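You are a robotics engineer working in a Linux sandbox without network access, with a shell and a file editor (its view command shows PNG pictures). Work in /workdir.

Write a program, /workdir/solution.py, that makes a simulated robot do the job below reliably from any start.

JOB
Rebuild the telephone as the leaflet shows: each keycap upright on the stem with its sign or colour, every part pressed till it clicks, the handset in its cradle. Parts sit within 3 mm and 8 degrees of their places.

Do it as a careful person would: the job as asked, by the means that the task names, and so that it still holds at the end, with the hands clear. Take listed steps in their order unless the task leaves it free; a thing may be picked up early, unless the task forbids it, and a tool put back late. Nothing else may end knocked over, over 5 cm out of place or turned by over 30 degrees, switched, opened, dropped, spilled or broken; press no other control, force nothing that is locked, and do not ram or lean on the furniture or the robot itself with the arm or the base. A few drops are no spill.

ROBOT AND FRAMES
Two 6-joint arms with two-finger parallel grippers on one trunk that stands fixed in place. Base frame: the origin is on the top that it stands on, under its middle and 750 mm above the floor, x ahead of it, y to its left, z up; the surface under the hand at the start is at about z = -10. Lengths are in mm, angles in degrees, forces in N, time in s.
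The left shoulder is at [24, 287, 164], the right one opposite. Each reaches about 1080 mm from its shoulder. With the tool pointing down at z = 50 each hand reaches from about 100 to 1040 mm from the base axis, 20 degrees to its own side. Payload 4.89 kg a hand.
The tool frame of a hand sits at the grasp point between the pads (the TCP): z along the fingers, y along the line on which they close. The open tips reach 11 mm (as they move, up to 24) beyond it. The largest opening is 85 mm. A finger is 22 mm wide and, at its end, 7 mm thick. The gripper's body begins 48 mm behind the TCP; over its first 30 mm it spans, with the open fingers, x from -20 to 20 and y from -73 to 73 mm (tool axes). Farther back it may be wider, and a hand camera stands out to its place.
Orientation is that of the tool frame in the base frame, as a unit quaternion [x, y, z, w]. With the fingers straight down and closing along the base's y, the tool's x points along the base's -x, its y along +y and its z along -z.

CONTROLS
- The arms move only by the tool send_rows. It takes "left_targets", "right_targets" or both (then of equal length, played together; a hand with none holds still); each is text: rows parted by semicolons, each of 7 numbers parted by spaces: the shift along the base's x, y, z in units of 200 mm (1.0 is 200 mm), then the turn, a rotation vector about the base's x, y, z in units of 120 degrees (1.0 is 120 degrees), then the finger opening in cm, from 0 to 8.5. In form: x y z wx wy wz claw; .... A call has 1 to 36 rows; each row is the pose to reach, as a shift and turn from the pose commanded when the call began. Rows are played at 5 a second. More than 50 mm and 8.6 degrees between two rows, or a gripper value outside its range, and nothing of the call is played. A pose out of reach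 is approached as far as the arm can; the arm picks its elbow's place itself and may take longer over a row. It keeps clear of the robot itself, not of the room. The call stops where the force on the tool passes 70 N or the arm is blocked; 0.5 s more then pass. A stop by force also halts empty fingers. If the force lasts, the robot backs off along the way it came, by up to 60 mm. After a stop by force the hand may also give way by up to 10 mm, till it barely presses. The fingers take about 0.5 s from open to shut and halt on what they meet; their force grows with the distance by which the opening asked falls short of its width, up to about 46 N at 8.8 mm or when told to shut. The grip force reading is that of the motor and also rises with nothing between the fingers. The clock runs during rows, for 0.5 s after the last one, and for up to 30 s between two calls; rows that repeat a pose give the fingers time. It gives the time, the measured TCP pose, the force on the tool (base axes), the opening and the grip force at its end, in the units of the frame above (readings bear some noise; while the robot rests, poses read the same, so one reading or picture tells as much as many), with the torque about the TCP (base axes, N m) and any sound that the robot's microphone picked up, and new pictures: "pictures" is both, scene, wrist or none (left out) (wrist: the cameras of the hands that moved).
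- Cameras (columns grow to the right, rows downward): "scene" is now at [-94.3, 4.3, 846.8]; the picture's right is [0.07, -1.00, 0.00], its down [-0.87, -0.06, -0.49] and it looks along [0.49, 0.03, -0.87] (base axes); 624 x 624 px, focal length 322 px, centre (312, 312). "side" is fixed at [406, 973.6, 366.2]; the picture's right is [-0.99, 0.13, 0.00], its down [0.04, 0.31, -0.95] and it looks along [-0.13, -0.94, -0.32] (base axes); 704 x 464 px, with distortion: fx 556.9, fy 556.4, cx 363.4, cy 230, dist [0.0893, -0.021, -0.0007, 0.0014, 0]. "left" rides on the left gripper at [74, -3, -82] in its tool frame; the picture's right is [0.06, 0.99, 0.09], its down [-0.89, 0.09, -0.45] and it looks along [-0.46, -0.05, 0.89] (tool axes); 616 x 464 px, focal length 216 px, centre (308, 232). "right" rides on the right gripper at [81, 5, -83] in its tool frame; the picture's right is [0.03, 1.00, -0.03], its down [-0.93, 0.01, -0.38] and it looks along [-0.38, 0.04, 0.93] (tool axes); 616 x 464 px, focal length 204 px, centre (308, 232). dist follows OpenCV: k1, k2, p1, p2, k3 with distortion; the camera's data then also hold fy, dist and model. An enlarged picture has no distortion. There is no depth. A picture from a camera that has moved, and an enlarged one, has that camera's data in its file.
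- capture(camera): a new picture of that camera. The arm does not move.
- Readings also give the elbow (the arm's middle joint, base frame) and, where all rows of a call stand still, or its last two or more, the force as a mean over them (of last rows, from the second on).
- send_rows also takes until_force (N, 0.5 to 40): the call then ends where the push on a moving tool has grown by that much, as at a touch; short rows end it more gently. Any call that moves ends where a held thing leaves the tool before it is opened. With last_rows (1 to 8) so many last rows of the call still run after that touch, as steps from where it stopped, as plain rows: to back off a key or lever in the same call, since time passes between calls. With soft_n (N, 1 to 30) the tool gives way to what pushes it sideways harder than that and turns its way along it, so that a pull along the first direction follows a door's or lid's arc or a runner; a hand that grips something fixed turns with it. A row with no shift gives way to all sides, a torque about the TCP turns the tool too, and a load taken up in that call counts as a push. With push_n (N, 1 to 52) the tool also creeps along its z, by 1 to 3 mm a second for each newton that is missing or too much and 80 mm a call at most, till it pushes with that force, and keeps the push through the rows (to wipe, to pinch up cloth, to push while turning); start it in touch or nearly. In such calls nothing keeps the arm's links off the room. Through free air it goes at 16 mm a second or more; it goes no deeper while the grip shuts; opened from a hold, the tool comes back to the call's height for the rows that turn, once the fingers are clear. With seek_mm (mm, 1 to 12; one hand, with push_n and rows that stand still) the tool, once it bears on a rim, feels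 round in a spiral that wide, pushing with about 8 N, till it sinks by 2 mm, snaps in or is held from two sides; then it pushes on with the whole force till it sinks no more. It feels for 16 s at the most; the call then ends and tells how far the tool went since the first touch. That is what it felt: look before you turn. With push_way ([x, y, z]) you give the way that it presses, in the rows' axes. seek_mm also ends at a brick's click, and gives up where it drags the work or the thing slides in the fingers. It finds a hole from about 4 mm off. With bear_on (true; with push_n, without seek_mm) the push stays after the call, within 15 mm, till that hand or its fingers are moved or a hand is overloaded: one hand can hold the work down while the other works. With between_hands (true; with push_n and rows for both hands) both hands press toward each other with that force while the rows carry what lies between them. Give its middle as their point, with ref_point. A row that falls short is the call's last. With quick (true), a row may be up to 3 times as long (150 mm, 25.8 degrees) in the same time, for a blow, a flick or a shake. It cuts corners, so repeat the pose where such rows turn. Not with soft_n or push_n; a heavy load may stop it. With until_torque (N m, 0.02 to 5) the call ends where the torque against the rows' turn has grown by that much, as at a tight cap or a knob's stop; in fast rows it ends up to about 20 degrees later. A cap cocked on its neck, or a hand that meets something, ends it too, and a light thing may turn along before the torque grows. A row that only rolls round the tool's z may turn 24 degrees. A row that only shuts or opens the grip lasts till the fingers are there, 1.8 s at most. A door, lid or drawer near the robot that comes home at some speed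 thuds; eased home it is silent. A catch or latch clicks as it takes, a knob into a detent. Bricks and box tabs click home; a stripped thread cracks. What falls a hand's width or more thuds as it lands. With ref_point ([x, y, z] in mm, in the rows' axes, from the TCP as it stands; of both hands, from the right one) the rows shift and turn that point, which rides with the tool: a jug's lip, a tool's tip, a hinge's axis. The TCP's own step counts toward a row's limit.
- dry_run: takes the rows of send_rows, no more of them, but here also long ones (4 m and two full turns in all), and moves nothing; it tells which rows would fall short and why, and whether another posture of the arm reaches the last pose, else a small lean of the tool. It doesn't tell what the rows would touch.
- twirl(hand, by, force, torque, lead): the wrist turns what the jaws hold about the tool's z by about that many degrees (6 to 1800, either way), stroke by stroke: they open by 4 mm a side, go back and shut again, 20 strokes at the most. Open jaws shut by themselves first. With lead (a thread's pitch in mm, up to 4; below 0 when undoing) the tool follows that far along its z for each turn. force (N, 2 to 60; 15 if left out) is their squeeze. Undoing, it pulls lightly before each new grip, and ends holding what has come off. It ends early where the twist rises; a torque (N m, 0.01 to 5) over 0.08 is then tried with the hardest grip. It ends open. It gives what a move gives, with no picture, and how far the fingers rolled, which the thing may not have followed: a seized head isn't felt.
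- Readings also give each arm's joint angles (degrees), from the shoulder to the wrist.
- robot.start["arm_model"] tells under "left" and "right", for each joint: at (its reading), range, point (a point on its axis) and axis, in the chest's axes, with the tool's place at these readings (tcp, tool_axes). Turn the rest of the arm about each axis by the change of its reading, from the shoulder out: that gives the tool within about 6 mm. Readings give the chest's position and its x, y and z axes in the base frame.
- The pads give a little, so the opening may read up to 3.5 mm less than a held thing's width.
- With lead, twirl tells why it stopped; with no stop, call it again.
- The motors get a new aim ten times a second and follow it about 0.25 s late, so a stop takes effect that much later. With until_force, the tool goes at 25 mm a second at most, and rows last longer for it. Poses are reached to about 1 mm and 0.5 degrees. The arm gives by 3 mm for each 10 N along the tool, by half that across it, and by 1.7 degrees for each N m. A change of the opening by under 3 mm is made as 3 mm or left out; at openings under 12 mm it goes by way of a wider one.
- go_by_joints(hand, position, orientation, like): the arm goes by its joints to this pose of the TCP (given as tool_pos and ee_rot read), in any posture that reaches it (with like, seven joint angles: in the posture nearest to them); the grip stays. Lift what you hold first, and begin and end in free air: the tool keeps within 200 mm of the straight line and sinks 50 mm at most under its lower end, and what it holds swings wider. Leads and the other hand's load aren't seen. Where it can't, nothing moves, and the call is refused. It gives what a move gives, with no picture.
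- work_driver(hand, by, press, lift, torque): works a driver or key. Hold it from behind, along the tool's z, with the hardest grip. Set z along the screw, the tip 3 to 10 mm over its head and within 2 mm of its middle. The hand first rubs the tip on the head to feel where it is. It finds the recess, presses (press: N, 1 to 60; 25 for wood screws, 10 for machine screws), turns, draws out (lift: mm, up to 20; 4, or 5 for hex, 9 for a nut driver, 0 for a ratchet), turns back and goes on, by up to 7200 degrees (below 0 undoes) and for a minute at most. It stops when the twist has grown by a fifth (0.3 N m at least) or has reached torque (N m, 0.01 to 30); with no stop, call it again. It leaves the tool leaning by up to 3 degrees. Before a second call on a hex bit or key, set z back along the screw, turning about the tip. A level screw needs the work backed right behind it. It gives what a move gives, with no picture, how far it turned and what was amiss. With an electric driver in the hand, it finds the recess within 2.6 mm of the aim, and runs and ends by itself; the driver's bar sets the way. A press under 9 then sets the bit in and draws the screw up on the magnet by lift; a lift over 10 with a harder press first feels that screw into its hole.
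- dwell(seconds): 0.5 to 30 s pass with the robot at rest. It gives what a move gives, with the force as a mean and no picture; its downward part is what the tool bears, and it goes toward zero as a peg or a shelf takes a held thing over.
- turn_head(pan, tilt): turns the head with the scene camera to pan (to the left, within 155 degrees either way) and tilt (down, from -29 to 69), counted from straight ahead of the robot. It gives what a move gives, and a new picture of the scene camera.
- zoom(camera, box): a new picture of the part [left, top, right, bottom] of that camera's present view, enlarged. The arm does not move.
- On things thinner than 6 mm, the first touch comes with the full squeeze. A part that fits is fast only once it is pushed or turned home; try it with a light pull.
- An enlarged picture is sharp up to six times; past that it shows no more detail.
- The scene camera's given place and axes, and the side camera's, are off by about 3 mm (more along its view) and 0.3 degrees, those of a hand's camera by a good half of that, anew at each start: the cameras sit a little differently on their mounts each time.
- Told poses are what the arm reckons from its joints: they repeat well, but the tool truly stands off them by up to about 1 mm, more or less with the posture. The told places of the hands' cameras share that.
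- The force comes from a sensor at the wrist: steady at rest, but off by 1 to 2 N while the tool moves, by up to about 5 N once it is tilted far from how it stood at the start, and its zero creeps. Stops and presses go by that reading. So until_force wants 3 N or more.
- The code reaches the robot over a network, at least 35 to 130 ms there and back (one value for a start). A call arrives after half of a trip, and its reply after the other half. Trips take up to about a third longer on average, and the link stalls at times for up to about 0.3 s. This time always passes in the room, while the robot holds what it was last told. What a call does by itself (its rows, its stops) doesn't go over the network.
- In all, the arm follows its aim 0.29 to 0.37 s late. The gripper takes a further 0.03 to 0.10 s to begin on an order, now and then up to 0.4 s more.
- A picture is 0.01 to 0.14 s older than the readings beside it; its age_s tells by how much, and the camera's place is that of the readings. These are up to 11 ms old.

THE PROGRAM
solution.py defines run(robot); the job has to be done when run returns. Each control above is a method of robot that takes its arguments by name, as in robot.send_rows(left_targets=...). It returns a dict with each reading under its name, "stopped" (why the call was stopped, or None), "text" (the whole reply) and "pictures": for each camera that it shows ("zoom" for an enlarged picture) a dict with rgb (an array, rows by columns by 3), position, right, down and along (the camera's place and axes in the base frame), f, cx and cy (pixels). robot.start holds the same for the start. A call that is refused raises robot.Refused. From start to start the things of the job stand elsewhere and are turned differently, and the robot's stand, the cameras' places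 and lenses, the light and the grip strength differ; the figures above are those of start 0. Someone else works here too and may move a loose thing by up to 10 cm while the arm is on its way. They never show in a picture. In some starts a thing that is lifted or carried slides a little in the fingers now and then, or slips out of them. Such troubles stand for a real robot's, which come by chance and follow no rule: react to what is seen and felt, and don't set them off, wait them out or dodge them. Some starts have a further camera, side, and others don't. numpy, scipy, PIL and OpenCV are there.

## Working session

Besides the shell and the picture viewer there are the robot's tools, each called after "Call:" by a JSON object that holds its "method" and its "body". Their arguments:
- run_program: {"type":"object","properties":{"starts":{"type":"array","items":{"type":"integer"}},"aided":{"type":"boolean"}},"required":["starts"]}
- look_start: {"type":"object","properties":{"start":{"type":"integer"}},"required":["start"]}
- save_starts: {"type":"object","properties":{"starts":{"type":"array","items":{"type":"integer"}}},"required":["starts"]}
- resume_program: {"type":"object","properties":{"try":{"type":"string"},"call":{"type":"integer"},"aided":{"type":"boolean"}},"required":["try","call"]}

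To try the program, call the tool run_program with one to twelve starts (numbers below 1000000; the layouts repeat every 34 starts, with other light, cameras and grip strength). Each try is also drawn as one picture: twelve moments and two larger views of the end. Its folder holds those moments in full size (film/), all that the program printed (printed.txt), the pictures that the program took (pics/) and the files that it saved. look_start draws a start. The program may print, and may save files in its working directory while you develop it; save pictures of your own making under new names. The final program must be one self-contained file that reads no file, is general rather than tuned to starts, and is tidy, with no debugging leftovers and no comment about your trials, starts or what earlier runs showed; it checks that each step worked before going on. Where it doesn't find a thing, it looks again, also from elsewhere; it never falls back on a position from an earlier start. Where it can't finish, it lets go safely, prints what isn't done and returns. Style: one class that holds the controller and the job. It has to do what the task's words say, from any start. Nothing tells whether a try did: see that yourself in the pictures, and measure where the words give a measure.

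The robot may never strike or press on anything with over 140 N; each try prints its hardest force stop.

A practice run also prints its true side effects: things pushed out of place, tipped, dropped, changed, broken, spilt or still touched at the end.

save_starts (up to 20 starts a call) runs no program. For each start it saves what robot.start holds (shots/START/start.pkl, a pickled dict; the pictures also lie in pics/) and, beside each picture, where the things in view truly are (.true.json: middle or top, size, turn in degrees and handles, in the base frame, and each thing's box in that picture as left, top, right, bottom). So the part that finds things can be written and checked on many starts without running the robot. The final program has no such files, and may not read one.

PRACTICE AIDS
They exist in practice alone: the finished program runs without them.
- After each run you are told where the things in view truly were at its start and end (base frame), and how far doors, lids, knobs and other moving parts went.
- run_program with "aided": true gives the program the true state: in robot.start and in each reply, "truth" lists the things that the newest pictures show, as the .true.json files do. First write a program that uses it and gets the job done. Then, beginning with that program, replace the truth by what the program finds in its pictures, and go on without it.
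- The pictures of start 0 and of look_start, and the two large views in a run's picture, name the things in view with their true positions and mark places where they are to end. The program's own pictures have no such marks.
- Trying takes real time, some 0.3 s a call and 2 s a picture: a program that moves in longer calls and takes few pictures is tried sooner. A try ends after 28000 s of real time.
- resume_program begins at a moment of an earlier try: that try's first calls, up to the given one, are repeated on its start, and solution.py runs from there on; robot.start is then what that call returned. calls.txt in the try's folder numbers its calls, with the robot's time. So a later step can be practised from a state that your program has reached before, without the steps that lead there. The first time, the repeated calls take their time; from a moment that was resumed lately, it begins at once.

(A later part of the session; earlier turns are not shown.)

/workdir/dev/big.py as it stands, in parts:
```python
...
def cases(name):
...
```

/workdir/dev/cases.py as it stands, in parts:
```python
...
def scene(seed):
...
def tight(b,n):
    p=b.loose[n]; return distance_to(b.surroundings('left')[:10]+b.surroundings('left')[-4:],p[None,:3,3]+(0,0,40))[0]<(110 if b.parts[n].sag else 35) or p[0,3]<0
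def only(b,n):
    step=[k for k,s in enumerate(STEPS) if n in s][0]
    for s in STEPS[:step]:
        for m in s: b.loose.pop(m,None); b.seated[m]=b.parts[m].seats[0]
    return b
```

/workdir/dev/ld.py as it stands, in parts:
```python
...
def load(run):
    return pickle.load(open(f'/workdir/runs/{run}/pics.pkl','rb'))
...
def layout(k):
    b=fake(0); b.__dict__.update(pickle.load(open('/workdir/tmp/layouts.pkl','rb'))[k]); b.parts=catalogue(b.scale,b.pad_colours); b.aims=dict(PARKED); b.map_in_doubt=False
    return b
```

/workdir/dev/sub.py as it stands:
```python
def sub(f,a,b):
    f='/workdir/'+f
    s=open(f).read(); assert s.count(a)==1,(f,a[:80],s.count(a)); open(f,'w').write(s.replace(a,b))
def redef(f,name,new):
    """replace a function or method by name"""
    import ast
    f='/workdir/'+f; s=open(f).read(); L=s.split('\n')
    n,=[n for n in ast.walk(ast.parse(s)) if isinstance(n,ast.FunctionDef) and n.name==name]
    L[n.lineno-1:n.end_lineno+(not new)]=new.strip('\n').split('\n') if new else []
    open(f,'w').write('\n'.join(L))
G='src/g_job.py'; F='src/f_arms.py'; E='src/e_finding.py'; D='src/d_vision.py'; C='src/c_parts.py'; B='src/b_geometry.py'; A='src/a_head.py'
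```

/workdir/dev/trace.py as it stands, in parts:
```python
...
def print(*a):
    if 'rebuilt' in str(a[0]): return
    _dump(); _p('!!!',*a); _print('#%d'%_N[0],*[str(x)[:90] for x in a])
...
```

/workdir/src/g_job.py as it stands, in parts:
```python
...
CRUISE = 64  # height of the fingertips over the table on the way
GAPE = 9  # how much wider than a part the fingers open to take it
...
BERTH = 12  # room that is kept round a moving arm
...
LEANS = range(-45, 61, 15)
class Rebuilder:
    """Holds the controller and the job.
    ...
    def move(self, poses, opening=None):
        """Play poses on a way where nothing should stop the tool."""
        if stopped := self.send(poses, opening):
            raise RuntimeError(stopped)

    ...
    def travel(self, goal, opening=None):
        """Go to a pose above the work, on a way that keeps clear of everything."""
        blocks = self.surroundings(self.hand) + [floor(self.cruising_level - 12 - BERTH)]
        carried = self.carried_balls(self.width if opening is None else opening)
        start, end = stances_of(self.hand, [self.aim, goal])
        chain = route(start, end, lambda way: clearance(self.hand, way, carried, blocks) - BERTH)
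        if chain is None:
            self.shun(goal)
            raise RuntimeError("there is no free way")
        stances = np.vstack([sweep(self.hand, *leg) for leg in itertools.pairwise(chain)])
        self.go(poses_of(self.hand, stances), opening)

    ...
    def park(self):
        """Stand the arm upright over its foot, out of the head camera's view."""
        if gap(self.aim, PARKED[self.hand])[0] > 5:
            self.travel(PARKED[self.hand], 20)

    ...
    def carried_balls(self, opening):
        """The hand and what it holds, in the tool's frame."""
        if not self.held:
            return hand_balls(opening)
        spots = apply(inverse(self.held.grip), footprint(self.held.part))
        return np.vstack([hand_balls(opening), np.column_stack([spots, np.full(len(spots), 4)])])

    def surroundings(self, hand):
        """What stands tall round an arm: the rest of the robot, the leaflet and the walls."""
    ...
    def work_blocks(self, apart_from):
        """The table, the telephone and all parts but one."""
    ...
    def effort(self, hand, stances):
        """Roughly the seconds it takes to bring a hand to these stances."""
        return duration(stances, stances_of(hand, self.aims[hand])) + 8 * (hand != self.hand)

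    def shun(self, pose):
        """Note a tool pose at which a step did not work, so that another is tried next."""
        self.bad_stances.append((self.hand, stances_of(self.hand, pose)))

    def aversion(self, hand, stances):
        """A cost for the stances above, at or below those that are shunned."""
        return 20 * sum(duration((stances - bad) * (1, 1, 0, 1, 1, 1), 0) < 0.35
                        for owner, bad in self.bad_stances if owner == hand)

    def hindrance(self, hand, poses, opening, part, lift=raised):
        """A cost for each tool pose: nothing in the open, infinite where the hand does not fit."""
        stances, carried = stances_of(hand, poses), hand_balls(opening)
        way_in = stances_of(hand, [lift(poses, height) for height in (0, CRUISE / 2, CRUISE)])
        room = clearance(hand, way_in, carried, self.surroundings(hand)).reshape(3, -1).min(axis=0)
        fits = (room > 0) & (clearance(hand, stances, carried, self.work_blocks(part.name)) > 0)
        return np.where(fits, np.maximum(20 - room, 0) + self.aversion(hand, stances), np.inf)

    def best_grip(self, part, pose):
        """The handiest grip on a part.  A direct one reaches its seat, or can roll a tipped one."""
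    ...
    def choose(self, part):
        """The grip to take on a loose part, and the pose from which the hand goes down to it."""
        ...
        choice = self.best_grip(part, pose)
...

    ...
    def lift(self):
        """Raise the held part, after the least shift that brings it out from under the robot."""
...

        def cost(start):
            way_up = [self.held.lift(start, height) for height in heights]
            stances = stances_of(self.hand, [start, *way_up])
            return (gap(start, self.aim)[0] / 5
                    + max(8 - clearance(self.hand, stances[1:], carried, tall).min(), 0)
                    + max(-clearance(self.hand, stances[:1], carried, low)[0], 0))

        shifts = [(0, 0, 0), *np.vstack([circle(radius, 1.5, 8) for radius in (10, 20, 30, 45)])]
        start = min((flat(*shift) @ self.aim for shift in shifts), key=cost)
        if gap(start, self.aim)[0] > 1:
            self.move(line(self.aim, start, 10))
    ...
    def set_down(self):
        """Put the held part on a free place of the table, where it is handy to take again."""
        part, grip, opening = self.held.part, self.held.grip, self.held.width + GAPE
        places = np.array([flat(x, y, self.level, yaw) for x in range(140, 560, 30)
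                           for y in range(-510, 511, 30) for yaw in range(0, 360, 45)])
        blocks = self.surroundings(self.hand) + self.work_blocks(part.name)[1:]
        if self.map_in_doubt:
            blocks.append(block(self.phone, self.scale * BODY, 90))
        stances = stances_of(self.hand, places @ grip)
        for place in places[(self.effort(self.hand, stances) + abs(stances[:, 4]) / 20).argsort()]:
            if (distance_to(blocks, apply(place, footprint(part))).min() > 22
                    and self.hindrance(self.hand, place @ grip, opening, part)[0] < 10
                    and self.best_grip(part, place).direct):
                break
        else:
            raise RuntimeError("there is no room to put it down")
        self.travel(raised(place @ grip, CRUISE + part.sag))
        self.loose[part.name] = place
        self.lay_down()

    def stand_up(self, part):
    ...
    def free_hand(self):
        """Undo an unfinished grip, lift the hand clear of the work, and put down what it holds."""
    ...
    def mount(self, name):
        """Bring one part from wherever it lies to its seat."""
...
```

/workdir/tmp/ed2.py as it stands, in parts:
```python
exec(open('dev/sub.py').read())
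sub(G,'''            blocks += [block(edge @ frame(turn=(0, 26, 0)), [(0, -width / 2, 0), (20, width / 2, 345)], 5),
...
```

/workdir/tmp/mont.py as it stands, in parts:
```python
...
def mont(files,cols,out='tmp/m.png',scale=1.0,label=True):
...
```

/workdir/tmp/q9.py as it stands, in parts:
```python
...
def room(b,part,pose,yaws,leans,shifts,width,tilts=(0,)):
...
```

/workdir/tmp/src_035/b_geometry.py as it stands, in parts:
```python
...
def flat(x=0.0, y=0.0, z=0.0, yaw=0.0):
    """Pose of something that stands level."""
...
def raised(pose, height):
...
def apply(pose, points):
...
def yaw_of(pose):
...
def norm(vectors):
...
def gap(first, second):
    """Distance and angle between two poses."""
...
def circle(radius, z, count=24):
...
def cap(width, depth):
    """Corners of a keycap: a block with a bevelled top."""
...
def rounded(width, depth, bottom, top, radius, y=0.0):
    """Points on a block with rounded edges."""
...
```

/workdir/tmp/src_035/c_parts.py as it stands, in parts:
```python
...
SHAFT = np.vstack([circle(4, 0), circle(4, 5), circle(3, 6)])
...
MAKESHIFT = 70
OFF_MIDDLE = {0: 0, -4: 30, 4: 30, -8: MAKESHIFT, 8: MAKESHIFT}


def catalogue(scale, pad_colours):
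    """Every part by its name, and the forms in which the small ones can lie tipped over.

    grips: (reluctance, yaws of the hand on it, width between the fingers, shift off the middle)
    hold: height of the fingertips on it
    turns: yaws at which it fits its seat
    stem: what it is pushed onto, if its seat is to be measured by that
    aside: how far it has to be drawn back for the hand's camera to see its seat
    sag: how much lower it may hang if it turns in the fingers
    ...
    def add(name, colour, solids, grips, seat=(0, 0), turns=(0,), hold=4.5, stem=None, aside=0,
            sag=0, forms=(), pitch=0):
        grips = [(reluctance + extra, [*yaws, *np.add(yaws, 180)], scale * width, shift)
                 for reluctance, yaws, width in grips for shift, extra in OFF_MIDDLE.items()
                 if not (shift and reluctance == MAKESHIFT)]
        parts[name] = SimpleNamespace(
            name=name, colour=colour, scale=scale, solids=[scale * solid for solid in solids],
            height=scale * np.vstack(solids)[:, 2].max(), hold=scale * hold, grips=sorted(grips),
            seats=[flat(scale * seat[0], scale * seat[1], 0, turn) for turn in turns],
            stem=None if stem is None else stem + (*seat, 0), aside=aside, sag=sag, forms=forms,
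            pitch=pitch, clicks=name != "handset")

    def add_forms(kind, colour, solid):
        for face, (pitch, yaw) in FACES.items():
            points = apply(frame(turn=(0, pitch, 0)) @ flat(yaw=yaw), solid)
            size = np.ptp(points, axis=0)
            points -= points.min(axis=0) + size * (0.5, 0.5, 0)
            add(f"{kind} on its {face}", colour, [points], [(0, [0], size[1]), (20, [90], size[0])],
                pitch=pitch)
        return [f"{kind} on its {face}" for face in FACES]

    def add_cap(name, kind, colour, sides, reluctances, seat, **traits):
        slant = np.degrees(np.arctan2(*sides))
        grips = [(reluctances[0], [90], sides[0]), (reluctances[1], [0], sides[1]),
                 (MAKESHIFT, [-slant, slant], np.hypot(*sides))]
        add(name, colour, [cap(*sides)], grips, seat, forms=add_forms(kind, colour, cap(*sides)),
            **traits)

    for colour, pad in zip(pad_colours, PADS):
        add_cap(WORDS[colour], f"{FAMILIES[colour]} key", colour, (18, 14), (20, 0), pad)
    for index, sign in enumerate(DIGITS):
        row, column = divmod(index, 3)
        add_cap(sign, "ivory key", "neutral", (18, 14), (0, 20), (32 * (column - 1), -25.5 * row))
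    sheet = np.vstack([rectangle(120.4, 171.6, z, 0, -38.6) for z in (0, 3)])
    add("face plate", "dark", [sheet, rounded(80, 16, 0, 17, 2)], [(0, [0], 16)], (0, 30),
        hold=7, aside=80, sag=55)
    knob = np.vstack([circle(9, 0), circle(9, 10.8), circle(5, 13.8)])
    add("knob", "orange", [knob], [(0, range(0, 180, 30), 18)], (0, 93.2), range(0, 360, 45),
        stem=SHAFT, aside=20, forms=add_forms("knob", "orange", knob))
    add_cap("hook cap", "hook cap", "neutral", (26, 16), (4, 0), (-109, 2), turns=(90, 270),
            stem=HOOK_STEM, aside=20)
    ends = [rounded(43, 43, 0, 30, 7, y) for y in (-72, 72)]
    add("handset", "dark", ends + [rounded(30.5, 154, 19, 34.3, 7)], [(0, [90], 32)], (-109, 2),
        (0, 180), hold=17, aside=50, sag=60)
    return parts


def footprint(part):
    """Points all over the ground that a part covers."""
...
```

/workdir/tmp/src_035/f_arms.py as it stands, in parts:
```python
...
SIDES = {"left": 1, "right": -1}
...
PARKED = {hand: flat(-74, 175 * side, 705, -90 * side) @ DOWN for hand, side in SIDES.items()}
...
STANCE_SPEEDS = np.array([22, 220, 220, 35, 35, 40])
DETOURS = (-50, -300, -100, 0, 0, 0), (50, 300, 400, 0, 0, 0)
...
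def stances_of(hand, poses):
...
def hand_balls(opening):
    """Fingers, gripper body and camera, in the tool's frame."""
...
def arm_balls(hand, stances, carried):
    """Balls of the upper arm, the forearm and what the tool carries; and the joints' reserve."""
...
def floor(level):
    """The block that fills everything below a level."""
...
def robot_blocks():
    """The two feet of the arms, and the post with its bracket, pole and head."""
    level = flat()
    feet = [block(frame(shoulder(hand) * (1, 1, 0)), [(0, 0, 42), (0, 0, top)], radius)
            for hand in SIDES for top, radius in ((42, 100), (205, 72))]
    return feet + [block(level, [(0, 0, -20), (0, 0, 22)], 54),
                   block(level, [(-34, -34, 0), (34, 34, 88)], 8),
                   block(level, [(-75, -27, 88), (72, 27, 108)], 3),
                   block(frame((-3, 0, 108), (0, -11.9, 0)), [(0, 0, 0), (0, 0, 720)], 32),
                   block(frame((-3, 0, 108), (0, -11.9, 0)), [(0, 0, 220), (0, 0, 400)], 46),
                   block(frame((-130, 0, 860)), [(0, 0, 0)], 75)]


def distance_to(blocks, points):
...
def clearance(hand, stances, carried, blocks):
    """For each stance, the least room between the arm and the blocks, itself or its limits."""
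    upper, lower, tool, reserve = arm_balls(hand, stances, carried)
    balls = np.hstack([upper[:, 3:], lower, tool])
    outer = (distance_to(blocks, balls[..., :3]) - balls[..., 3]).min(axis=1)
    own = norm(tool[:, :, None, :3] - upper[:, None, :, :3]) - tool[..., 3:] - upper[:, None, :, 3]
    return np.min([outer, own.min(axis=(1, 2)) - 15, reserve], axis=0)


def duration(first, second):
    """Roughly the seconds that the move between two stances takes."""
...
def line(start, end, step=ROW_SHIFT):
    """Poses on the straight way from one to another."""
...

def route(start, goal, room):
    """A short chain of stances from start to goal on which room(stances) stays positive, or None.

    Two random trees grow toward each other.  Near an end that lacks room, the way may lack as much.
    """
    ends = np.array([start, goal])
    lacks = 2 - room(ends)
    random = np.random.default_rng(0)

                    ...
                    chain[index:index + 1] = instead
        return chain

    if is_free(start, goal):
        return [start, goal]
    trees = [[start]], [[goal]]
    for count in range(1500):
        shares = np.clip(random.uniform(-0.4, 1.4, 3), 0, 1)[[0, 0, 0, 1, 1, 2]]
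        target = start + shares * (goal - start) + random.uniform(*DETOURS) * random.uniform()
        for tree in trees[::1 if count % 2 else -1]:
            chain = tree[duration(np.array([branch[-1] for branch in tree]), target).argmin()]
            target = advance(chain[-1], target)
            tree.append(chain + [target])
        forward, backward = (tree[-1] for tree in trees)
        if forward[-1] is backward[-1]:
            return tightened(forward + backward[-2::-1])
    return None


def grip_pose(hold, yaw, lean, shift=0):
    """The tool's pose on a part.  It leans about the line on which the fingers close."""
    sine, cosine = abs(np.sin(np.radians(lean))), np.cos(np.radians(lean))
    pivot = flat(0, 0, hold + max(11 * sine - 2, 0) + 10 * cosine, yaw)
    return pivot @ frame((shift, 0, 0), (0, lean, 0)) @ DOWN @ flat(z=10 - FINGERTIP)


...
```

View /workdir/tmp/m.png

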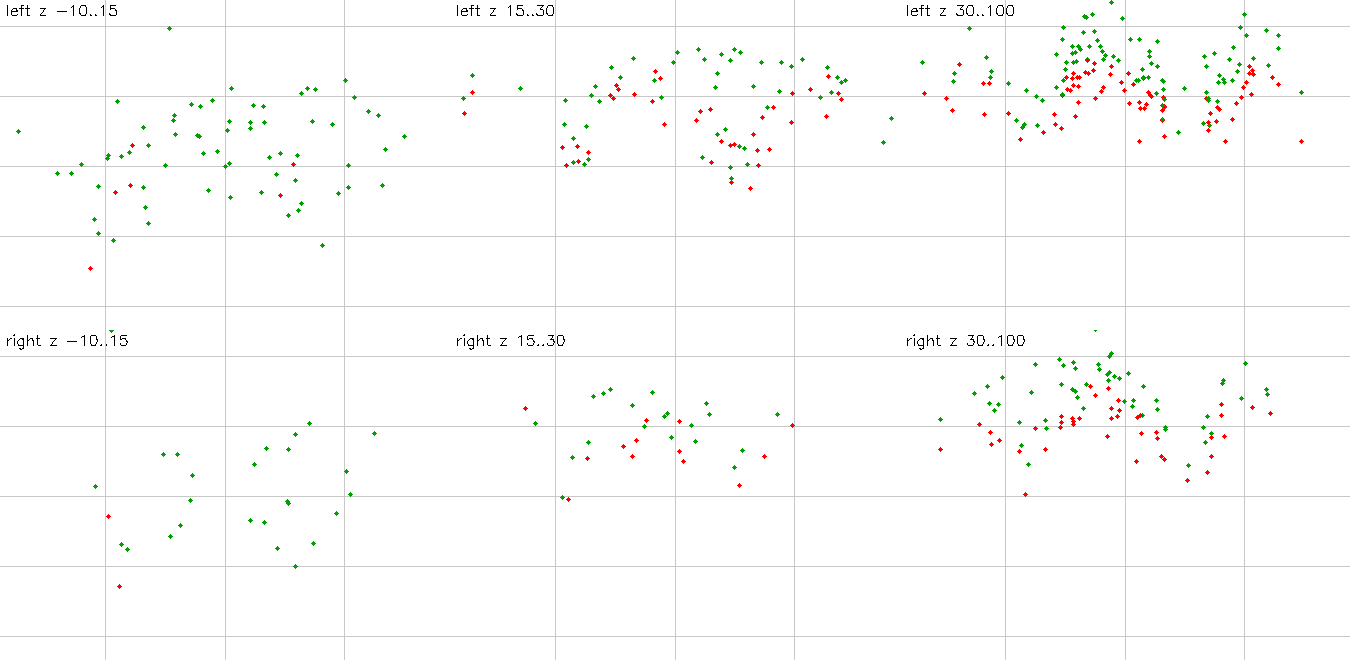

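```bash
cd /workdir && python - <<'E'
exec(open('dev/sub.py').read())
sub(C,'''OFF_MIDDLE = {0: 0, -4: 30, 4: 30, -8: MAKESHIFT, 8: MAKESHIFT}

''','''

def square_grips(reluctance, yaws, width):
    """Grips on two opposite faces: in their middle or, less gladly, off it."""
    return [(reluctance + extra, yaws, width, shift)
            for shift, extra in ((0, 0), (4, 30), (8, MAKESHIFT))]

''')
sub(C,'''        grips = [(reluctance + extra, [*yaws, *np.add(yaws, 180)], scale * width, shift)
                 for reluctance, yaws, width in grips for shift, extra in OFF_MIDDLE.items()
                 if not (shift and reluctance == MAKESHIFT)]
''','''        grips = [(reluctance, [*yaws, *np.add(yaws, 180)], scale * width, scale * either)
                 for reluctance, yaws, width, shift in grips for either in {shift, -shift}]
''')
sub(C,'''            add(f"{kind} on its {face}", colour, [points], [(0, [0], size[1]), (20, [90], size[0])],
                pitch=pitch)
''','''            add(f"{kind} on its {face}", colour, [points], box_grips(size[:2], (20, 0)),
                pitch=pitch)
''')
sub(C,'''        slant = np.degrees(np.arctan2(*sides))
        grips = [(reluctances[0], [90], sides[0]), (reluctances[1], [0], sides[1]),
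                 (MAKESHIFT, [-slant, slant], np.hypot(*sides))]
        add(name, colour, [cap(*sides)], grips, seat, forms=add_forms(kind, colour, cap(*sides)),
            **traits)
''','''        add(name, colour, [cap(*sides)], box_grips(sides, reluctances), seat,
            forms=add_forms(kind, colour, cap(*sides)), **traits)
''')
sub(C,'''def catalogue(''','''def box_grips(sides, reluctances):
    """Grips on a box: on its ends, on its sides or, at need, across its corners."""
    slant = np.degrees(np.arctan2(*sides))
    askew = [yaw for yaw in range(0, 180, 15) if yaw % 90]
    return [*square_grips(reluctances[0], [90], sides[0]),
            *square_grips(reluctances[1], [0], sides[1]),
            (MAKESHIFT, [-slant, slant], np.hypot(*sides), 0),
            (MAKESHIFT + 30, askew, np.hypot(*sides), 3)]


def catalogue(''')
sub(C,'''[sheet, rounded(80, 16, 0, 17, 2)], [(0, [0], 16)], (0, 30),
        hold=7, aside=80, sag=55)''','''[sheet, rounded(80, 16, 0, 17, 2)],
        [*square_grips(0, [0], 16), (MAKESHIFT + 10, [0], 16, 28)], (0, 30),
        hold=7, aside=80, sag=55)''')
sub(C,'''    add("knob", "orange", [knob], [(0, range(0, 180, 30), 18)], (0, 93.2), range(0, 360, 45),
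        stem=SHAFT, aside=20, forms=add_forms("knob", "orange", knob))''','''    add("knob", "orange", [knob], square_grips(0, range(0, 180, 30), 18), (0, 93.2),
        range(0, 360, 45), stem=SHAFT, aside=20, forms=add_forms("knob", "orange", knob))''')
sub(C,'''    add("handset", "dark", ends + [rounded(30.5, 154, 19, 34.3, 7)], [(0, [90], 32)], (-109, 2),
        (0, 180), hold=17, aside=50, sag=60)''','''    outer_grips = [(MAKESHIFT + shift, [90], width, shift)
                   for width, shift in ((32, 20), (32, 34), (43, 66))]
    add("handset", "dark", ends + [rounded(30.5, 154, 19, 34.3, 7)],
        square_grips(0, [90], 32) + outer_grips, (-109, 2), (0, 180), hold=17, aside=50, sag=60)''')
sub(G,'''        fits = (room > 0) & (clearance(hand, stances, carried, self.work_blocks(part.name)) > 0)
        return np.where(fits, np.maximum(20 - room, 0) + self.aversion(hand, stances), np.inf)
''','''        fits = (room > -5) & (clearance(hand, stances, carried, self.work_blocks(part.name)) > 0)
        tightness = np.interp(room, (-5, 0, 4, 20), (250, 80, 16, 0))
        return np.where(fits, tightness + self.aversion(hand, stances), np.inf)
''')
sub(F,"((42, 100), (205, 72))","((42, 99), (205, 70))")
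sub(F,"own.min(axis=(1, 2)) - 15","own.min(axis=(1, 2)) - 10")
E
cat > dev/mock.py <<'E'
exec(open('/workdir/dev/ld.py').read()); exec(open('/workdir/dev/cases.py').read())
class Mock(Rebuilder):
    def tool(s,hand=None): return s.aims[hand or s.hand]
    width=property(lambda s:s._w)
    def send(s,poses,opening=None,**k):
        if opening is not None: s.openings[s.hand]=opening; s._w=s._c.width if opening==0 and s._c else opening
        c=clearance(s.hand,stances_of(s.hand,poses),s.carried_balls(s._w),s.surroundings(s.hand)).min()
        s.least=min(s.least,c); s.rows+=len(poses); s.aims[s.hand]=poses[-1]
    def measure(s,part): return part.name
    def pick(s,c):
        s._c=c; s.log.append('%s c%.0f w%.0f l%.0f%s'%(c.hand[0],c.cost,c.width,np.degrees(np.arcsin(c.grip[2,0])),'D' if c.direct else '')); Rebuilder.pick(s,c); s._c=None
    def seen_grip(s): return s.held.grip
    def track_phone(s,p): pass
    def slip_on(s,goal,h): s.aims[s.hand]=goal; return True
    def press(s,f): return True
    def height_over(s,p): return 0
    def take_stock(s): s.park() if s.map_in_doubt else 0; s.map_in_doubt=False
def trial(b,n):
    b=only(b,n); b.__class__=Mock; b._w=20; b._c=None; b.least=99; b.rows=0; b.log=[]; p=b.loose[n]; t=time.process_time(); fails=0
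    while n not in b.seated and fails<4:
        try: b.free_hand(); b.take_stock(); b.mount(n)
        except b.mishaps as e: b.log.append('!'+str(e)); fails+=1; b.map_in_doubt=fails>1
    return n in b.seated,fails,'%s %s %d least %.0f rows %d cpu %.0f %s'%(n,p[:2,3].round(),yaw_of(p),b.least,b.rows,time.process_time()-t,' | '.join(b.log)),b.least,time.process_time()-t
if __name__=='__main__' and len(sys.argv)>2:
    N=Counter()
    for seed in range(int(sys.argv[1]),int(sys.argv[2])):
        b0=scene(seed)
        for n in list(b0.loose):
            if tight(b0,n):
                ok,fails,text,least,cpu=trial(scene(seed),n); N[ok,fails]+=1
                if fails or least<0 or cpu>15: print(seed,'OK ' if ok else 'BAD',text,flush=True)
    print(N)
E
export OMP_NUM_THREADS=1 OPENBLAS_NUM_THREADS=1; time (python dev/mock.py 0 150 > tmp/o1 2>&1 &  python dev/mock.py 150 300 > tmp/o2 2>&1; wait); cat tmp/o1 tmp/o2
```

```text
Still running in the background as job /tmp/bash_jobs.1000/67d02205ff98 (pid 11037).
```

```bash
cd /workdir && cat tmp/o1 tmp/o2 | cut -c1-220
```

```text
0 OK  7 [137. 346.] 6 least -0 rows 120 cpu 4 r c204 w24 l-30 | r c28 w15 l-0D
26 OK  handset [231. 412.] 91 least -4 rows 83 cpu 1 r c12 w31 l-0D
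31 OK  handset [202. 475.] 155 least -13 rows 165 cpu 2 l c74 w33 l45 | l c28 w33 l30D
50 OK  handset [183. 449.] -19 least -30 rows 209 cpu 4 l c172 w33 l60 | r c29 w33 l-15D
51 BAD hook cap [-81.   0.] -155 least 99 rows 0 cpu 74 !there is no free way | !there is no free way | !there is no free way | !there is no free way
51 OK  face plate [ 225. -298.] -97 least -2 rows 62 cpu 1 l c2 w17 l-0D
52 OK  handset [218. 491.] -94 least -0 rows 84 cpu 1 l c27 w31 l30D
62 OK  hook cap [146. 336.] -102 least -0 rows 71 cpu 2 l c77 w26 l-30D
103 OK  handset [208. 323.] -144 least -3 rows 80 cpu 1 r c2 w33 l-0D
110 BAD face plate [ 227. -302.] 18 least 13 rows 40 cpu 332 l c35 w15 l-0 | !there is no room to put it down | !there is no room to put it down | !there is no room to put it down | !there is no room to put it down
111 OK  handset [241. 391.] 64 least -1 rows 81 cpu 1 r c2 w33 l-0D
138 OK  hook cap [100. 323.] -104 least -0 rows 119 cpu 5 r c237 w29 l-30 | r c2 w15 l-0D
Counter({(True, 0): 153, (False, 4): 2})
150 OK  handset [190. 434.] 165 least -35 rows 203 cpu 4 l c185 w33 l60 | r c28 w33 l-15D
151 OK  handset [210. 406.] 155 least -38 rows 170 cpu 2 l c99 w30 l60 | l c28 w30 l30D
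170 OK  handset [218. 413.] -22 least -30 rows 169 cpu 2 l c90 w33 l60 | l c27 w33 l30D
191 OK  handset [216. 412.] -129 least -3 rows 84 cpu 1 r c15 w30 l-15D
197 BAD 8 [-73. -37.] -147 least 99 rows 0 cpu 77 !there is no free way | !there is no free way | !there is no free way | !there is no free way
207 OK  handset [208. 445.] 61 least -6 rows 83 cpu 1 r c17 w30 l-15D
229 OK  handset [175. 363.] 135 least -35 rows 198 cpu 3 l c188 w33 l60 | r c6 w33 l-0D
241 OK  face plate [ 210. -361.] 165 least -3 rows 79 cpu 1 l c3 w16 l-0D
250 OK  handset [153. 472.] 20 least -35 rows 218 cpu 7 l c241 w44 l60 | r c36 w33 l-30D
260 BAD 8 [-73. -39.] 107 least 99 rows 0 cpu 75 !there is no free way | !there is no free way | !there is no free way | !there is no free way
263 OK  7 [148. 363.] -27 least -0 rows 58 cpu 4 r c155 w15 l-30D
266 OK  handset [145. 484.] 33 least -35 rows 220 cpu 7 l c366 w44 l60 | r c36 w33 l-30D
271 OK  handset [192. 506.] -6 least -32 rows 214 cpu 3 l c76 w31 l45 | r c36 w31 l-30D
277 OK  handset [192. 423.] 14 least -15 rows 193 cpu 3 l c185 w30 l45 | r c2 w30 l-0D
Counter({(True, 0): 136, (False, 4): 2})
```

```bash
cd /workdir && cat > tmp/q12.py <<'E'
exec(open('/workdir/dev/mock.py').read())
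b=only(scene(110),'face plate'); part=b.parts['face plate']; print(b.phone[:3,3],yaw_of(b.phone),b.leaflet[0][:3,3],b.scale)
for hand in SIDES:
    for yaw in (0,180):
        G=np.array([b.phone@part.seats[0]@grip_pose(part.hold,yaw,l) for l in LEANS]); st=stances_of(hand,G)
        print(hand,yaw,b.hindrance(hand,G,20,part),clearance(hand,st,hand_balls(20),b.surroundings(hand)),st[3])
E
python tmp/q12.py
```

```text
[ 54.76 105.19  28.59] 176.23802628495753 [391.1   20.04  -3.41] 0.9566968703699916
left 0 [247.2   inf   inf   inf   inf   inf   inf   inf] [ -4.92 -14.8  -14.44 -13.94 -12.91 -24.47 -26.01 -30.39] [ -68.23  316.31   58.89    0.     -0.   -115.53]
left 180 [   inf    inf    inf    inf    inf    inf 247.2   44.69] [-26.01 -24.47 -12.91 -13.94 -14.44 -14.8   -4.92   5.86] [-68.23 316.31  58.89   0.     0.    64.47]
right 0 [247.2   inf   inf   inf   inf   inf   inf   inf] [ -4.92 -14.8  -14.44 -14.59 -57.76 -66.23 -79.99 -70.69] [ 75.17 478.18  58.89   0.     0.   101.07]
right 180 [   inf    inf    inf    inf    inf    inf 247.2   44.69] [-79.99 -66.23 -57.76 -14.59 -14.44 -14.8   -4.92   5.86] [ 75.17 478.18  58.89   0.    -0.   -78.93]
```

```bash
cd /workdir && cat > tmp/q13.py <<'E'
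exec(open('/workdir/dev/mock.py').read())
P=[]
for b,n in ((layout(25),'8'),(scene(51),'hook cap'),(scene(197),'8'),(scene(260),'8')):
    b=only(b,n); part=b.parts[n]
    for i in range(2):
        c,above=b.choose(part); b.hand=c.hand
        blocks = b.surroundings(b.hand) + [floor(b.cruising_level - 12 - BERTH)]; car=hand_balls(c.width+GAPE)
        s,e=stances_of(c.hand,[PARKED[c.hand],above]); print(n,c.hand,round(c.cost),s.round(),e.round(),clearance(c.hand,np.array([s,e]),car,blocks))
        P.append((c.hand,s,e,car,blocks))
        for k in range(10): b.shun(above); b.shun(above@flat(yaw=180))
pickle.dump(P,open('tmp/routes.pkl','wb'))
hand,s,e,car,blocks=P[0]
ims=[]
for z in (90,200,300,400,550,700):
    H,R=np.meshgrid(np.arange(0,165,3),np.arange(60,700,12)); st=np.column_stack([H.ravel(),R.ravel(),np.full(H.size,z),np.tile((0,0,e[5]),(H.size,1))])
    c=clearance(hand,st,car,blocks).reshape(H.shape); im=cv2.resize(np.uint8(np.dstack([(c>12)*255,(c>0)*255,(c>0)*255])),None,fx=5,fy=5,interpolation=0); cv2.putText(im,str(z),(5,15),0,.5,(0,0,255))
    for q in (s,e): cv2.circle(im,(int(q[0]/3*5),int((q[1]-60)/12*5)),3,(0,0,255),-1)
    ims.append(im)
mont(ims,3)
E
python tmp/q13.py
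```

```text
8 right 48 [ 90. 245. 705.  -0.   0.   0.] [ 115.  417.   90.    5.  -30. -100.] [ 3.69 27.6 ]
8 right 75 [ 90. 245. 705.  -0.   0.   0.] [125. 460.  88.  18. -42.  64.] [ 3.69 24.27]
hook cap right 56 [ 90. 245. 705.  -0.   0.   0.] [113. 436.  89.  -1. -30. -87.] [ 3.69 20.46]
hook cap right 87 [ 90. 245. 705.  -0.   0.   0.] [ 123.  463.   87.    8.  -44. -101.] [ 3.69 27.77]
8 right 71 [ 90. 245. 705.  -0.   0.   0.] [113. 378.  90.  -5. -30. -79.] [3.69 8.28]
8 right 174 [ 90. 245. 705.  -0.   0.   0.] [114. 423.  90.   4. -30. -97.] [ 3.69 16.31]
8 right 55 [ 90. 245. 705.  -0.   0.   0.] [114. 420.  90.   3. -30. -97.] [ 3.69 18.14]
8 right 82 [ 90. 245. 705.  -0.   0.   0.] [124. 459.  88.  16. -43.  68.] [ 3.69 13.42]
```

View /workdir/tmp/m.png

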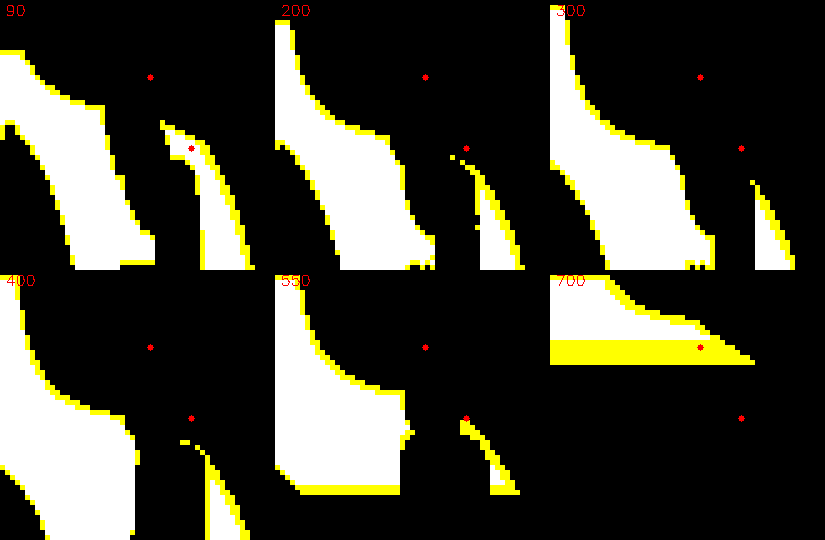

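```bash
cd /workdir && cat > tmp/q14.py <<'E'
exec(open('/workdir/dev/ld.py').read())
P=pickle.load(open('tmp/routes.pkl','rb'))
src=open('src/f_arms.py').read(); src=src[src.index('def route'):src.index('def grip_pose')]
if sys.argv[1]=='a':
    src=src.replace("random.uniform(*DETOURS) * random.uniform()","random.uniform(*DETOURS) * random.uniform() * (1,1,1,*[count>100]*3)"); DETOURS=(-70, -300, -100, -60, -30, -40), (70, 300, 400, 90, 30, 40)
else:
    src=src.replace("        for tree in trees[::1","        if count>100:\n            tree=trees[1-count%2]; target=tree[random.integers(len(tree))][-1]+random.normal(size=6)*STANCE_SPEEDS*(.8,.4,.8,.8,.6,.8)\n        for tree in trees[::1")
exec(src)
for hand,s,e,car,blocks in P:
    t=time.time(); c=route(s,e,lambda way: clearance(hand, way, car, blocks) - BERTH); print(round(time.time()-t),c and np.array(c[1:-1]).round().astype(int).tolist(),flush=True)
E
export OMP_NUM_THREADS=1 OPENBLAS_NUM_THREADS=1; (python tmp/q14.py a > tmp/o1 2>&1 &  python tmp/q14.py b > tmp/o2 2>&1; wait); cat tmp/o1 tmp/o2
```

```text
19 None
17 None
19 None
19 None
22 None
19 None
19 None
19 None
17 None
9 [[116, 327, 656, 15, 2, 25], [131, 491, 592, 35, -21, 19], [130, 512, 569, 36, -28, 8], [127, 513, 555, 34, -37, -2], [132, 623, 377, 14, -71, -5]]
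17 None
17 None
19 None
21 None
19 None
18 None
```

```bash
cd /workdir && python - <<'E'
exec(open('dev/sub.py').read())
sub(G,'''            self.shun(goal)
            raise RuntimeError("there is no free way")''','''            self.shun(goal, whole_sector=True)
            raise RuntimeError("there is no free way")''')
sub(G,'''    def shun(self, pose):
        """Note a tool pose at which a step did not work, so that another is tried next."""
        self.bad_stances.append((self.hand, stances_of(self.hand, pose)))

    def aversion(self, hand, stances):
        """A cost for the stances above, at or below those that are shunned."""
        return 20 * sum(duration((stances - bad) * (1, 1, 0, 1, 1, 1), 0) < 0.35
                        for owner, bad in self.bad_stances if owner == hand)
''','''    def shun(self, pose, whole_sector=False):
        """Note a tool pose at which a step did not work, so that another is tried next."""
        cost, weights = (100, (0.4, 0, 0, 0, 0, 0)) if whole_sector else (20, (1, 1, 0, 1, 1, 1))
        self.bad_stances.append((self.hand, stances_of(self.hand, pose), cost, weights))

    def aversion(self, hand, stances):
        """A cost for the stances above, at or below those that are shunned."""
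        return sum(cost * (duration((stances - bad) * weights, 0) < 0.35)
                   for owner, bad, cost, weights in self.bad_stances if owner == hand)
''')
sub(G,'''        stances = stances_of(self.hand, places @ grip)
        for place in places[(self.effort(self.hand, stances) + abs(stances[:, 4]) / 20).argsort()]:
            if (distance_to(blocks, apply(place, footprint(part))).min() > 22
                    and self.hindrance(self.hand, place @ grip, opening, part)[0] < 10
                    and self.best_grip(part, place).direct):
                break
        else:
            raise RuntimeError("there is no room to put it down")
''','''        stances = stances_of(self.hand, places @ grip)
        places = places[(self.effort(self.hand, stances) + abs(stances[:, 4]) / 20).argsort()]

        def is_free(place):
            return (distance_to(blocks, apply(place, footprint(part))).min() > 22
                    and self.hindrance(self.hand, place @ grip, opening, part)[0] < 10)

        handy = (place for place in filter(is_free, places) if self.best_grip(part, place).direct)
        place = next(itertools.chain(handy, filter(is_free, places)), None)
        if place is None:
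            raise RuntimeError("there is no room to put it down")
''')
sub(G,'''        def cost(start):
            way_up = [self.held.lift(start, height) for height in heights]
            stances = stances_of(self.hand, [start, *way_up])
            return (gap(start, self.aim)[0] / 5
                    + max(8 - clearance(self.hand, stances[1:], carried, tall).min(), 0)
                    + max(-clearance(self.hand, stances[:1], carried, low)[0], 0))

        shifts = [(0, 0, 0), *np.vstack([circle(radius, 1.5, 8) for radius in (10, 20, 30, 45)])]
        start = min((flat(*shift) @ self.aim for shift in shifts), key=cost)
''','''        def lack(poses, blocks, room):
            stances = stances_of(self.hand, poses)
            return max(room - clearance(self.hand, stances, carried, blocks).min(), 0)

        def cost(start):
            return (gap(start, self.aim)[0] / 8 + lack(line(self.aim, start, 15), tall + low, 0)
                    + lack([self.held.lift(start, height) for height in heights], tall, 8))

        shifts = np.vstack([circle(radius, 1.5, 12) for radius in (10, 20, 30, 45, 65, 90)])
        start = min((flat(*shift) @ self.aim for shift in [(0, 0, 0), *shifts]), key=cost)
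''')
sub(G,'''        way_in = stances_of(hand, [lift(poses, height) for height in (0, CRUISE / 2, CRUISE)])''','''        way_in = stances_of(hand, [lift(poses, height) for height in (0, CRUISE / 2, CRUISE)])''')
E
cat > tmp/q15.py <<'E'
import sys; k=int(sys.argv.pop())
exec(open('/workdir/dev/mock.py').read())
T=[(layout,25,'8'),(layout,26,'1'),(layout,26,'handset'),(layout,21,'handset'),(scene,51,'hook cap'),(scene,197,'8'),(scene,260,'8')]+[(scene,s,'handset') for s in (26,31,50,141,150,151,155,170,207,229,250,266,271,277)]
for f,s,n in T[k::2]:
    b=f(s)
    if n in b.loose: print(s,*trial(b,n)[:3],flush=True)
E
export OMP_NUM_THREADS=1 OPENBLAS_NUM_THREADS=1; (python tmp/q15.py 0 > tmp/o1 2>&1 &  python tmp/q15.py 1 > tmp/o2 2>&1; wait); cat tmp/o1 tmp/o2
```

```text
25 True 1 8 [-79. -53.] 105 least 5 rows 64 cpu 18 !there is no free way | l c94 w15 l30D
26 True 0 handset [119. 309.] 85 least -0 rows 155 cpu 3 r c161 w31 l-15 | r c11 w31 l-0D
51 True 2 hook cap [-81.   0.] -155 least 4 rows 135 cpu 46 !there is no free way | !there is no free way | l c160 w32 l-45 | l c3 w17 l-0D
260 True 2 8 [-73. -39.] 107 least 4 rows 143 cpu 53 !there is no free way | !there is no free way | l c159 w24 l45 | l c9 w19 l-0D
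31 True 0 handset [202. 475.] 155 least 1 rows 166 cpu 2 l c74 w33 l45 | l c16 w33 l15D
141 True 0 handset [171. 409.] 5 least 2 rows 169 cpu 6 r c206 w44 l-30 | r c15 w33 l-0D
151 True 0 handset [210. 406.] 155 least -35 rows 211 cpu 3 l c99 w30 l60 | r c5 w30 l-0D
170 True 0 handset [218. 413.] -22 least -12 rows 212 cpu 3 l c90 w33 l60 | r c8 w33 l-0D
229 True 0 handset [175. 363.] 135 least -35 rows 209 cpu 4 l c188 w33 l60 | r c6 w33 l-0D
266 True 0 handset [145. 484.] 33 least -34 rows 229 cpu 7 l c366 w44 l60 | r c36 w33 l-30D
277 True 0 handset [192. 423.] 14 least -15 rows 193 cpu 3 l c185 w30 l45 | r c2 w30 l-0D
26 True 0 1 [  45. -314.] -33 least -0 rows 105 cpu 4 l c217 w22 l-15 | l c2 w18 l-0D
21 True 0 handset [190. 432.] 170 least -4 rows 182 cpu 3 l c186 w33 l60 | l c27 w33 l30D
197 True 2 8 [-73. -37.] -147 least 3 rows 135 cpu 47 !there is no free way | !there is no free way | l c175 w24 l45 | l c7 w19 l-0D
26 True 0 handset [231. 412.] 91 least -2 rows 84 cpu 2 r c12 w31 l-0D
50 True 0 handset [183. 449.] -19 least -29 rows 224 cpu 6 l c172 w33 l60 | r c37 w33 l-30D
150 True 0 handset [190. 434.] 165 least -35 rows 208 cpu 5 l c185 w33 l60 | r c6 w33 l-0D
155 True 0 handset [184. 384.] 167 least 4 rows 195 cpu 3 l c213 w41 l45 | r c2 w31 l-0D
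207 True 0 handset [208. 445.] 61 least -6 rows 83 cpu 1 r c17 w30 l-15D
250 True 0 handset [153. 472.] 20 least -34 rows 227 cpu 8 l c241 w44 l60 | r c36 w33 l-30D
271 True 0 handset [192. 506.] -6 least -32 rows 217 cpu 4 l c76 w31 l45 | r c36 w31 l-30D
```

```bash
cd /workdir && cat >> dev/ld.py <<'E'
def why(b,hand,pose,car):
    st=stances_of(hand,pose); up,lo,tool,res=arm_balls(hand,st,car); S=b.surroundings(hand)
    out=[]
    for nm,balls in (('up',up[0,3:]),('lo',lo[0]),('tool',tool[0])):
        D=np.array([distance_to([bl],balls[:,:3])-balls[:,3] for bl in S]); i,j=np.unravel_index(D.argmin(),D.shape)
        out.append('%s%d/b%d %.0f'%(nm,j,i,D.min()))
    own=(norm(tool[:, :, None, :3] - up[:, None, :, :3]) - tool[..., 3:] - up[:, None, :, 3])[0]-10
    return ' '.join(out)+' own%s %.0f res %.0f st %s'%(np.array(np.unravel_index(own.argmin(),own.shape)),own.min(),res[0],st[0].round())
E
cat > tmp/q16.py <<'E'
exec(open('/workdir/dev/mock.py').read())
s0=Mock.send
def send(s,poses,*a,**k):
    s0(s,poses,*a,**k); car=s.carried_balls(s._w); c=clearance(s.hand,stances_of(s.hand,poses),car,s.surroundings(s.hand))
    if c.min()<0: print('   ',len(poses),c.argmin(),poses[-1][:3,3].round(),why(s,s.hand,poses[c.argmin()],car))
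Mock.send=send
for s in (151,229,271): print(trial(scene(s),'handset')[2])
E
python tmp/q16.py
```

```text
    5 2 [238. 398. 157.] up0/b1 62 lo7/b1 165 tool79/b0 43 own[69  0] -35 res 121 st [ 44. 324. 157.  60.  -1.   1.]
    42 0 [238. 398.  32.] up0/b1 62 lo7/b1 164 tool79/b0 42 own[69  0] -33 res 121 st [ 44. 324. 155.  60.  -1.   1.]
handset [210. 406.] 155 least -35 rows 211 cpu 3 l c99 w30 l60 | r c5 w30 l-0D
    5 4 [243. 308. 157.] up0/b1 62 lo8/b1 152 tool17/b1 94 own[91  0] -11 res 135 st [ 30. 304. 157.  59. -13.   8.]
    5 2 [253. 413. 156.] up0/b1 61 lo7/b1 176 tool93/b0 39 own[82  0] -35 res 121 st [ 44. 344. 156.  60.  -1.   1.]
    42 0 [253. 413.  31.] up0/b1 61 lo7/b1 175 tool93/b0 38 own[82  0] -32 res 121 st [ 44. 344. 153.  60.  -1.   1.]
handset [175. 363.] 135 least -35 rows 209 cpu 4 l c188 w33 l60 | r c6 w33 l-0D
    4 1 [230. 520. 160.] up0/b1 63 lo8/b1 149 tool50/b0 66 own[50  0] -32 res 82 st [ 83. 290. 160.  45.  -5.   5.]
    42 0 [230. 520.  35.] up0/b1 63 lo8/b1 147 tool50/b0 64 own[50  0] -29 res 82 st [ 83. 290. 157.  45.  -5.   5.]
handset [192. 506.] -6 least -32 rows 217 cpu 3 l c76 w31 l45 | r c36 w31 l-30D
```

```bash
cd /workdir && python - <<'E'
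exec(open('dev/sub.py').read())
sub(G,'''            return (gap(start, self.aim)[0] / 8 + lack(line(self.aim, start, 15), tall + low, 0)
                    + lack([self.held.lift(start, height) for height in heights], tall, 8))

        shifts = np.vstack([circle(radius, 1.5, 12) for radius in (10, 20, 30, 45, 65, 90)])
        start = min((flat(*shift) @ self.aim for shift in [(0, 0, 0), *shifts]), key=cost)
        if gap(start, self.aim)[0] > 1:
            self.move(line(self.aim, start, 10))
''','''            return (gap(start, self.aim)[0] / 10 + lack(line(self.aim, start, 15), tall + low, 0)
                    + lack([self.held.lift(start, height) for height in heights], tall, 8))

        if cost(self.aim) > 2:
            shifts = np.vstack([circle(radius, 1.5, 12) for radius in np.geomspace(10, 160, 9)])
            start = min((flat(*shift) @ self.aim for shift in [(0, 0, 0), *shifts]), key=cost)
            self.move(line(self.aim, start, 10))
''')
E
export OMP_NUM_THREADS=1 OPENBLAS_NUM_THREADS=1; sed -i 's/^T=\[/T=[(layout,26,"handset"),(layout,21,"handset")]+0*[/' tmp/q15.py; (python tmp/q15.py 0 > tmp/o1 2>&1 &  python tmp/q15.py 1 > tmp/o2 2>&1; wait); cat tmp/o1 tmp/o2
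```

```text
26 True 0 handset [119. 309.] 85 least 2 rows 154 cpu 3 r c161 w31 l-15 | r c11 w31 l-0D
26 True 0 handset [231. 412.] 91 least -3 rows 84 cpu 1 r c12 w31 l-0D
50 True 0 handset [183. 449.] -19 least -1 rows 177 cpu 3 l c172 w33 l60 | l c27 w33 l30D
150 True 0 handset [190. 434.] 165 least -4 rows 183 cpu 4 l c185 w33 l60 | l c28 w33 l30D
155 True 0 handset [184. 384.] 167 least 4 rows 195 cpu 3 l c213 w41 l45 | r c2 w31 l-0D
207 True 0 handset [208. 445.] 61 least -6 rows 83 cpu 1 r c17 w30 l-15D
250 True 0 handset [153. 472.] 20 least -35 rows 227 cpu 6 l c241 w44 l60 | r c28 w33 l-15D
271 True 0 handset [192. 506.] -6 least -32 rows 219 cpu 3 l c76 w31 l45 | r c36 w31 l-30D
21 True 0 handset [190. 432.] 170 least -1 rows 193 cpu 3 l c186 w33 l60 | l c27 w33 l30D
31 True 0 handset [202. 475.] 155 least 1 rows 165 cpu 2 l c74 w33 l45 | l c16 w33 l15D
141 True 0 handset [171. 409.] 5 least 3 rows 166 cpu 3 r c206 w44 l-30 | r c29 w33 l-15D
151 True 0 handset [210. 406.] 155 least 2 rows 182 cpu 3 l c99 w30 l60 | l c28 w30 l30D
170 True 0 handset [218. 413.] -22 least -30 rows 210 cpu 2 l c90 w33 l60 | r c7 w33 l-0D
229 True 0 handset [175. 363.] 135 least -35 rows 210 cpu 3 l c188 w33 l60 | r c3 w33 l-0D
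266 True 0 handset [145. 484.] 33 least -34 rows 236 cpu 6 l c366 w44 l60 | r c36 w33 l-30D
277 True 0 handset [192. 423.] 14 least -15 rows 193 cpu 3 l c185 w30 l45 | r c2 w30 l-0D
```

```bash
cd /workdir && python - <<'E'
exec(open('dev/sub.py').read())
redef(G,'lift','''    def room(self, poses, blocks=()):
        """The least room round the arm and the part that it holds, over these tool poses."""
        return clearance(self.hand, stances_of(self.hand, poses), self.carried_balls(self.width),
                         [*self.surroundings(self.hand), *blocks]).min()

    def lift(self):
        """Raise the held part, after the least shift that brings it out from under the robot."""
        heights = np.linspace(15, CRUISE + self.held.part.sag, 8)

        def cost(start):
            sideways = self.room(line(self.aim, start, 15), self.work_blocks(None)[1:])
            upward = self.room([self.held.lift(start, height) for height in heights])
            return gap(start, self.aim)[0] / 10 + max(-sideways, 0) + max(8 - upward, 0)

        if cost(self.aim) > 2:
            shifts = np.vstack([circle(radius, 1.5, 12) for radius in np.geomspace(10, 160, 9)])
            start = min((flat(*shift) @ self.aim for shift in [(0, 0, 0), *shifts]), key=cost)
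            self.move(line(self.aim, start, 10))
        self.move(line(self.aim, self.held.lift(self.aim, heights[-1]), 25))
''')
sub(G,'''            return (distance_to(blocks, apply(place, footprint(part))).min() > 22
                    and self.hindrance(self.hand, place @ grip, opening, part)[0] < 10)
''','''            way_down = [raised(place @ grip, z) for z in range(0, CRUISE + part.sag, 20)]
            return (distance_to(blocks, apply(place, footprint(part))).min() > 22
                    and self.hindrance(self.hand, place @ grip, opening, part)[0] < 10
                    and self.room(way_down) > 8)
''')
E
export OMP_NUM_THREADS=1 OPENBLAS_NUM_THREADS=1; (python tmp/q15.py 0 > tmp/o1 2>&1 &  python tmp/q15.py 1 > tmp/o2 2>&1; wait); cat tmp/o1 tmp/o2
```

```text
26 True 0 handset [119. 309.] 85 least 2 rows 154 cpu 4 r c161 w31 l-15 | r c11 w31 l-0D
26 True 0 handset [231. 412.] 91 least -3 rows 84 cpu 2 r c12 w31 l-0D
50 True 0 handset [183. 449.] -19 least 1 rows 177 cpu 3 l c172 w33 l60 | l c15 w33 l15D
150 True 0 handset [190. 434.] 165 least 7 rows 190 cpu 4 l c185 w33 l60 | l c16 w33 l15D
155 True 0 handset [184. 384.] 167 least 4 rows 195 cpu 4 l c213 w41 l45 | r c2 w31 l-0D
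207 True 0 handset [208. 445.] 61 least -6 rows 83 cpu 2 r c17 w30 l-15D
250 True 0 handset [153. 472.] 20 least -1 rows 186 cpu 4 l c241 w44 l60 | l c16 w33 l15D
271 True 0 handset [192. 506.] -6 least 8 rows 174 cpu 3 l c76 w31 l45 | l c16 w31 l15D
21 True 0 handset [190. 432.] 170 least 6 rows 192 cpu 4 l c186 w33 l60 | l c15 w33 l15D
31 True 0 handset [202. 475.] 155 least 1 rows 165 cpu 2 l c74 w33 l45 | l c16 w33 l15D
141 True 0 handset [171. 409.] 5 least 3 rows 166 cpu 4 r c206 w44 l-30 | r c29 w33 l-15D
151 True 0 handset [210. 406.] 155 least 5 rows 181 cpu 3 l c99 w30 l60 | l c16 w30 l15D
170 True 0 handset [218. 413.] -22 least 8 rows 177 cpu 3 l c90 w33 l60 | l c15 w33 l15D
229 True 0 handset [175. 363.] 135 least 4 rows 216 cpu 5 l c188 w33 l60 | r c4 w33 l-0D
266 True 0 handset [145. 484.] 33 least -3 rows 188 cpu 4 l c366 w44 l60 | l c16 w33 l15D
277 True 0 handset [192. 423.] 14 least 4 rows 194 cpu 4 l c185 w30 l45 | r c2 w30 l-0D
```

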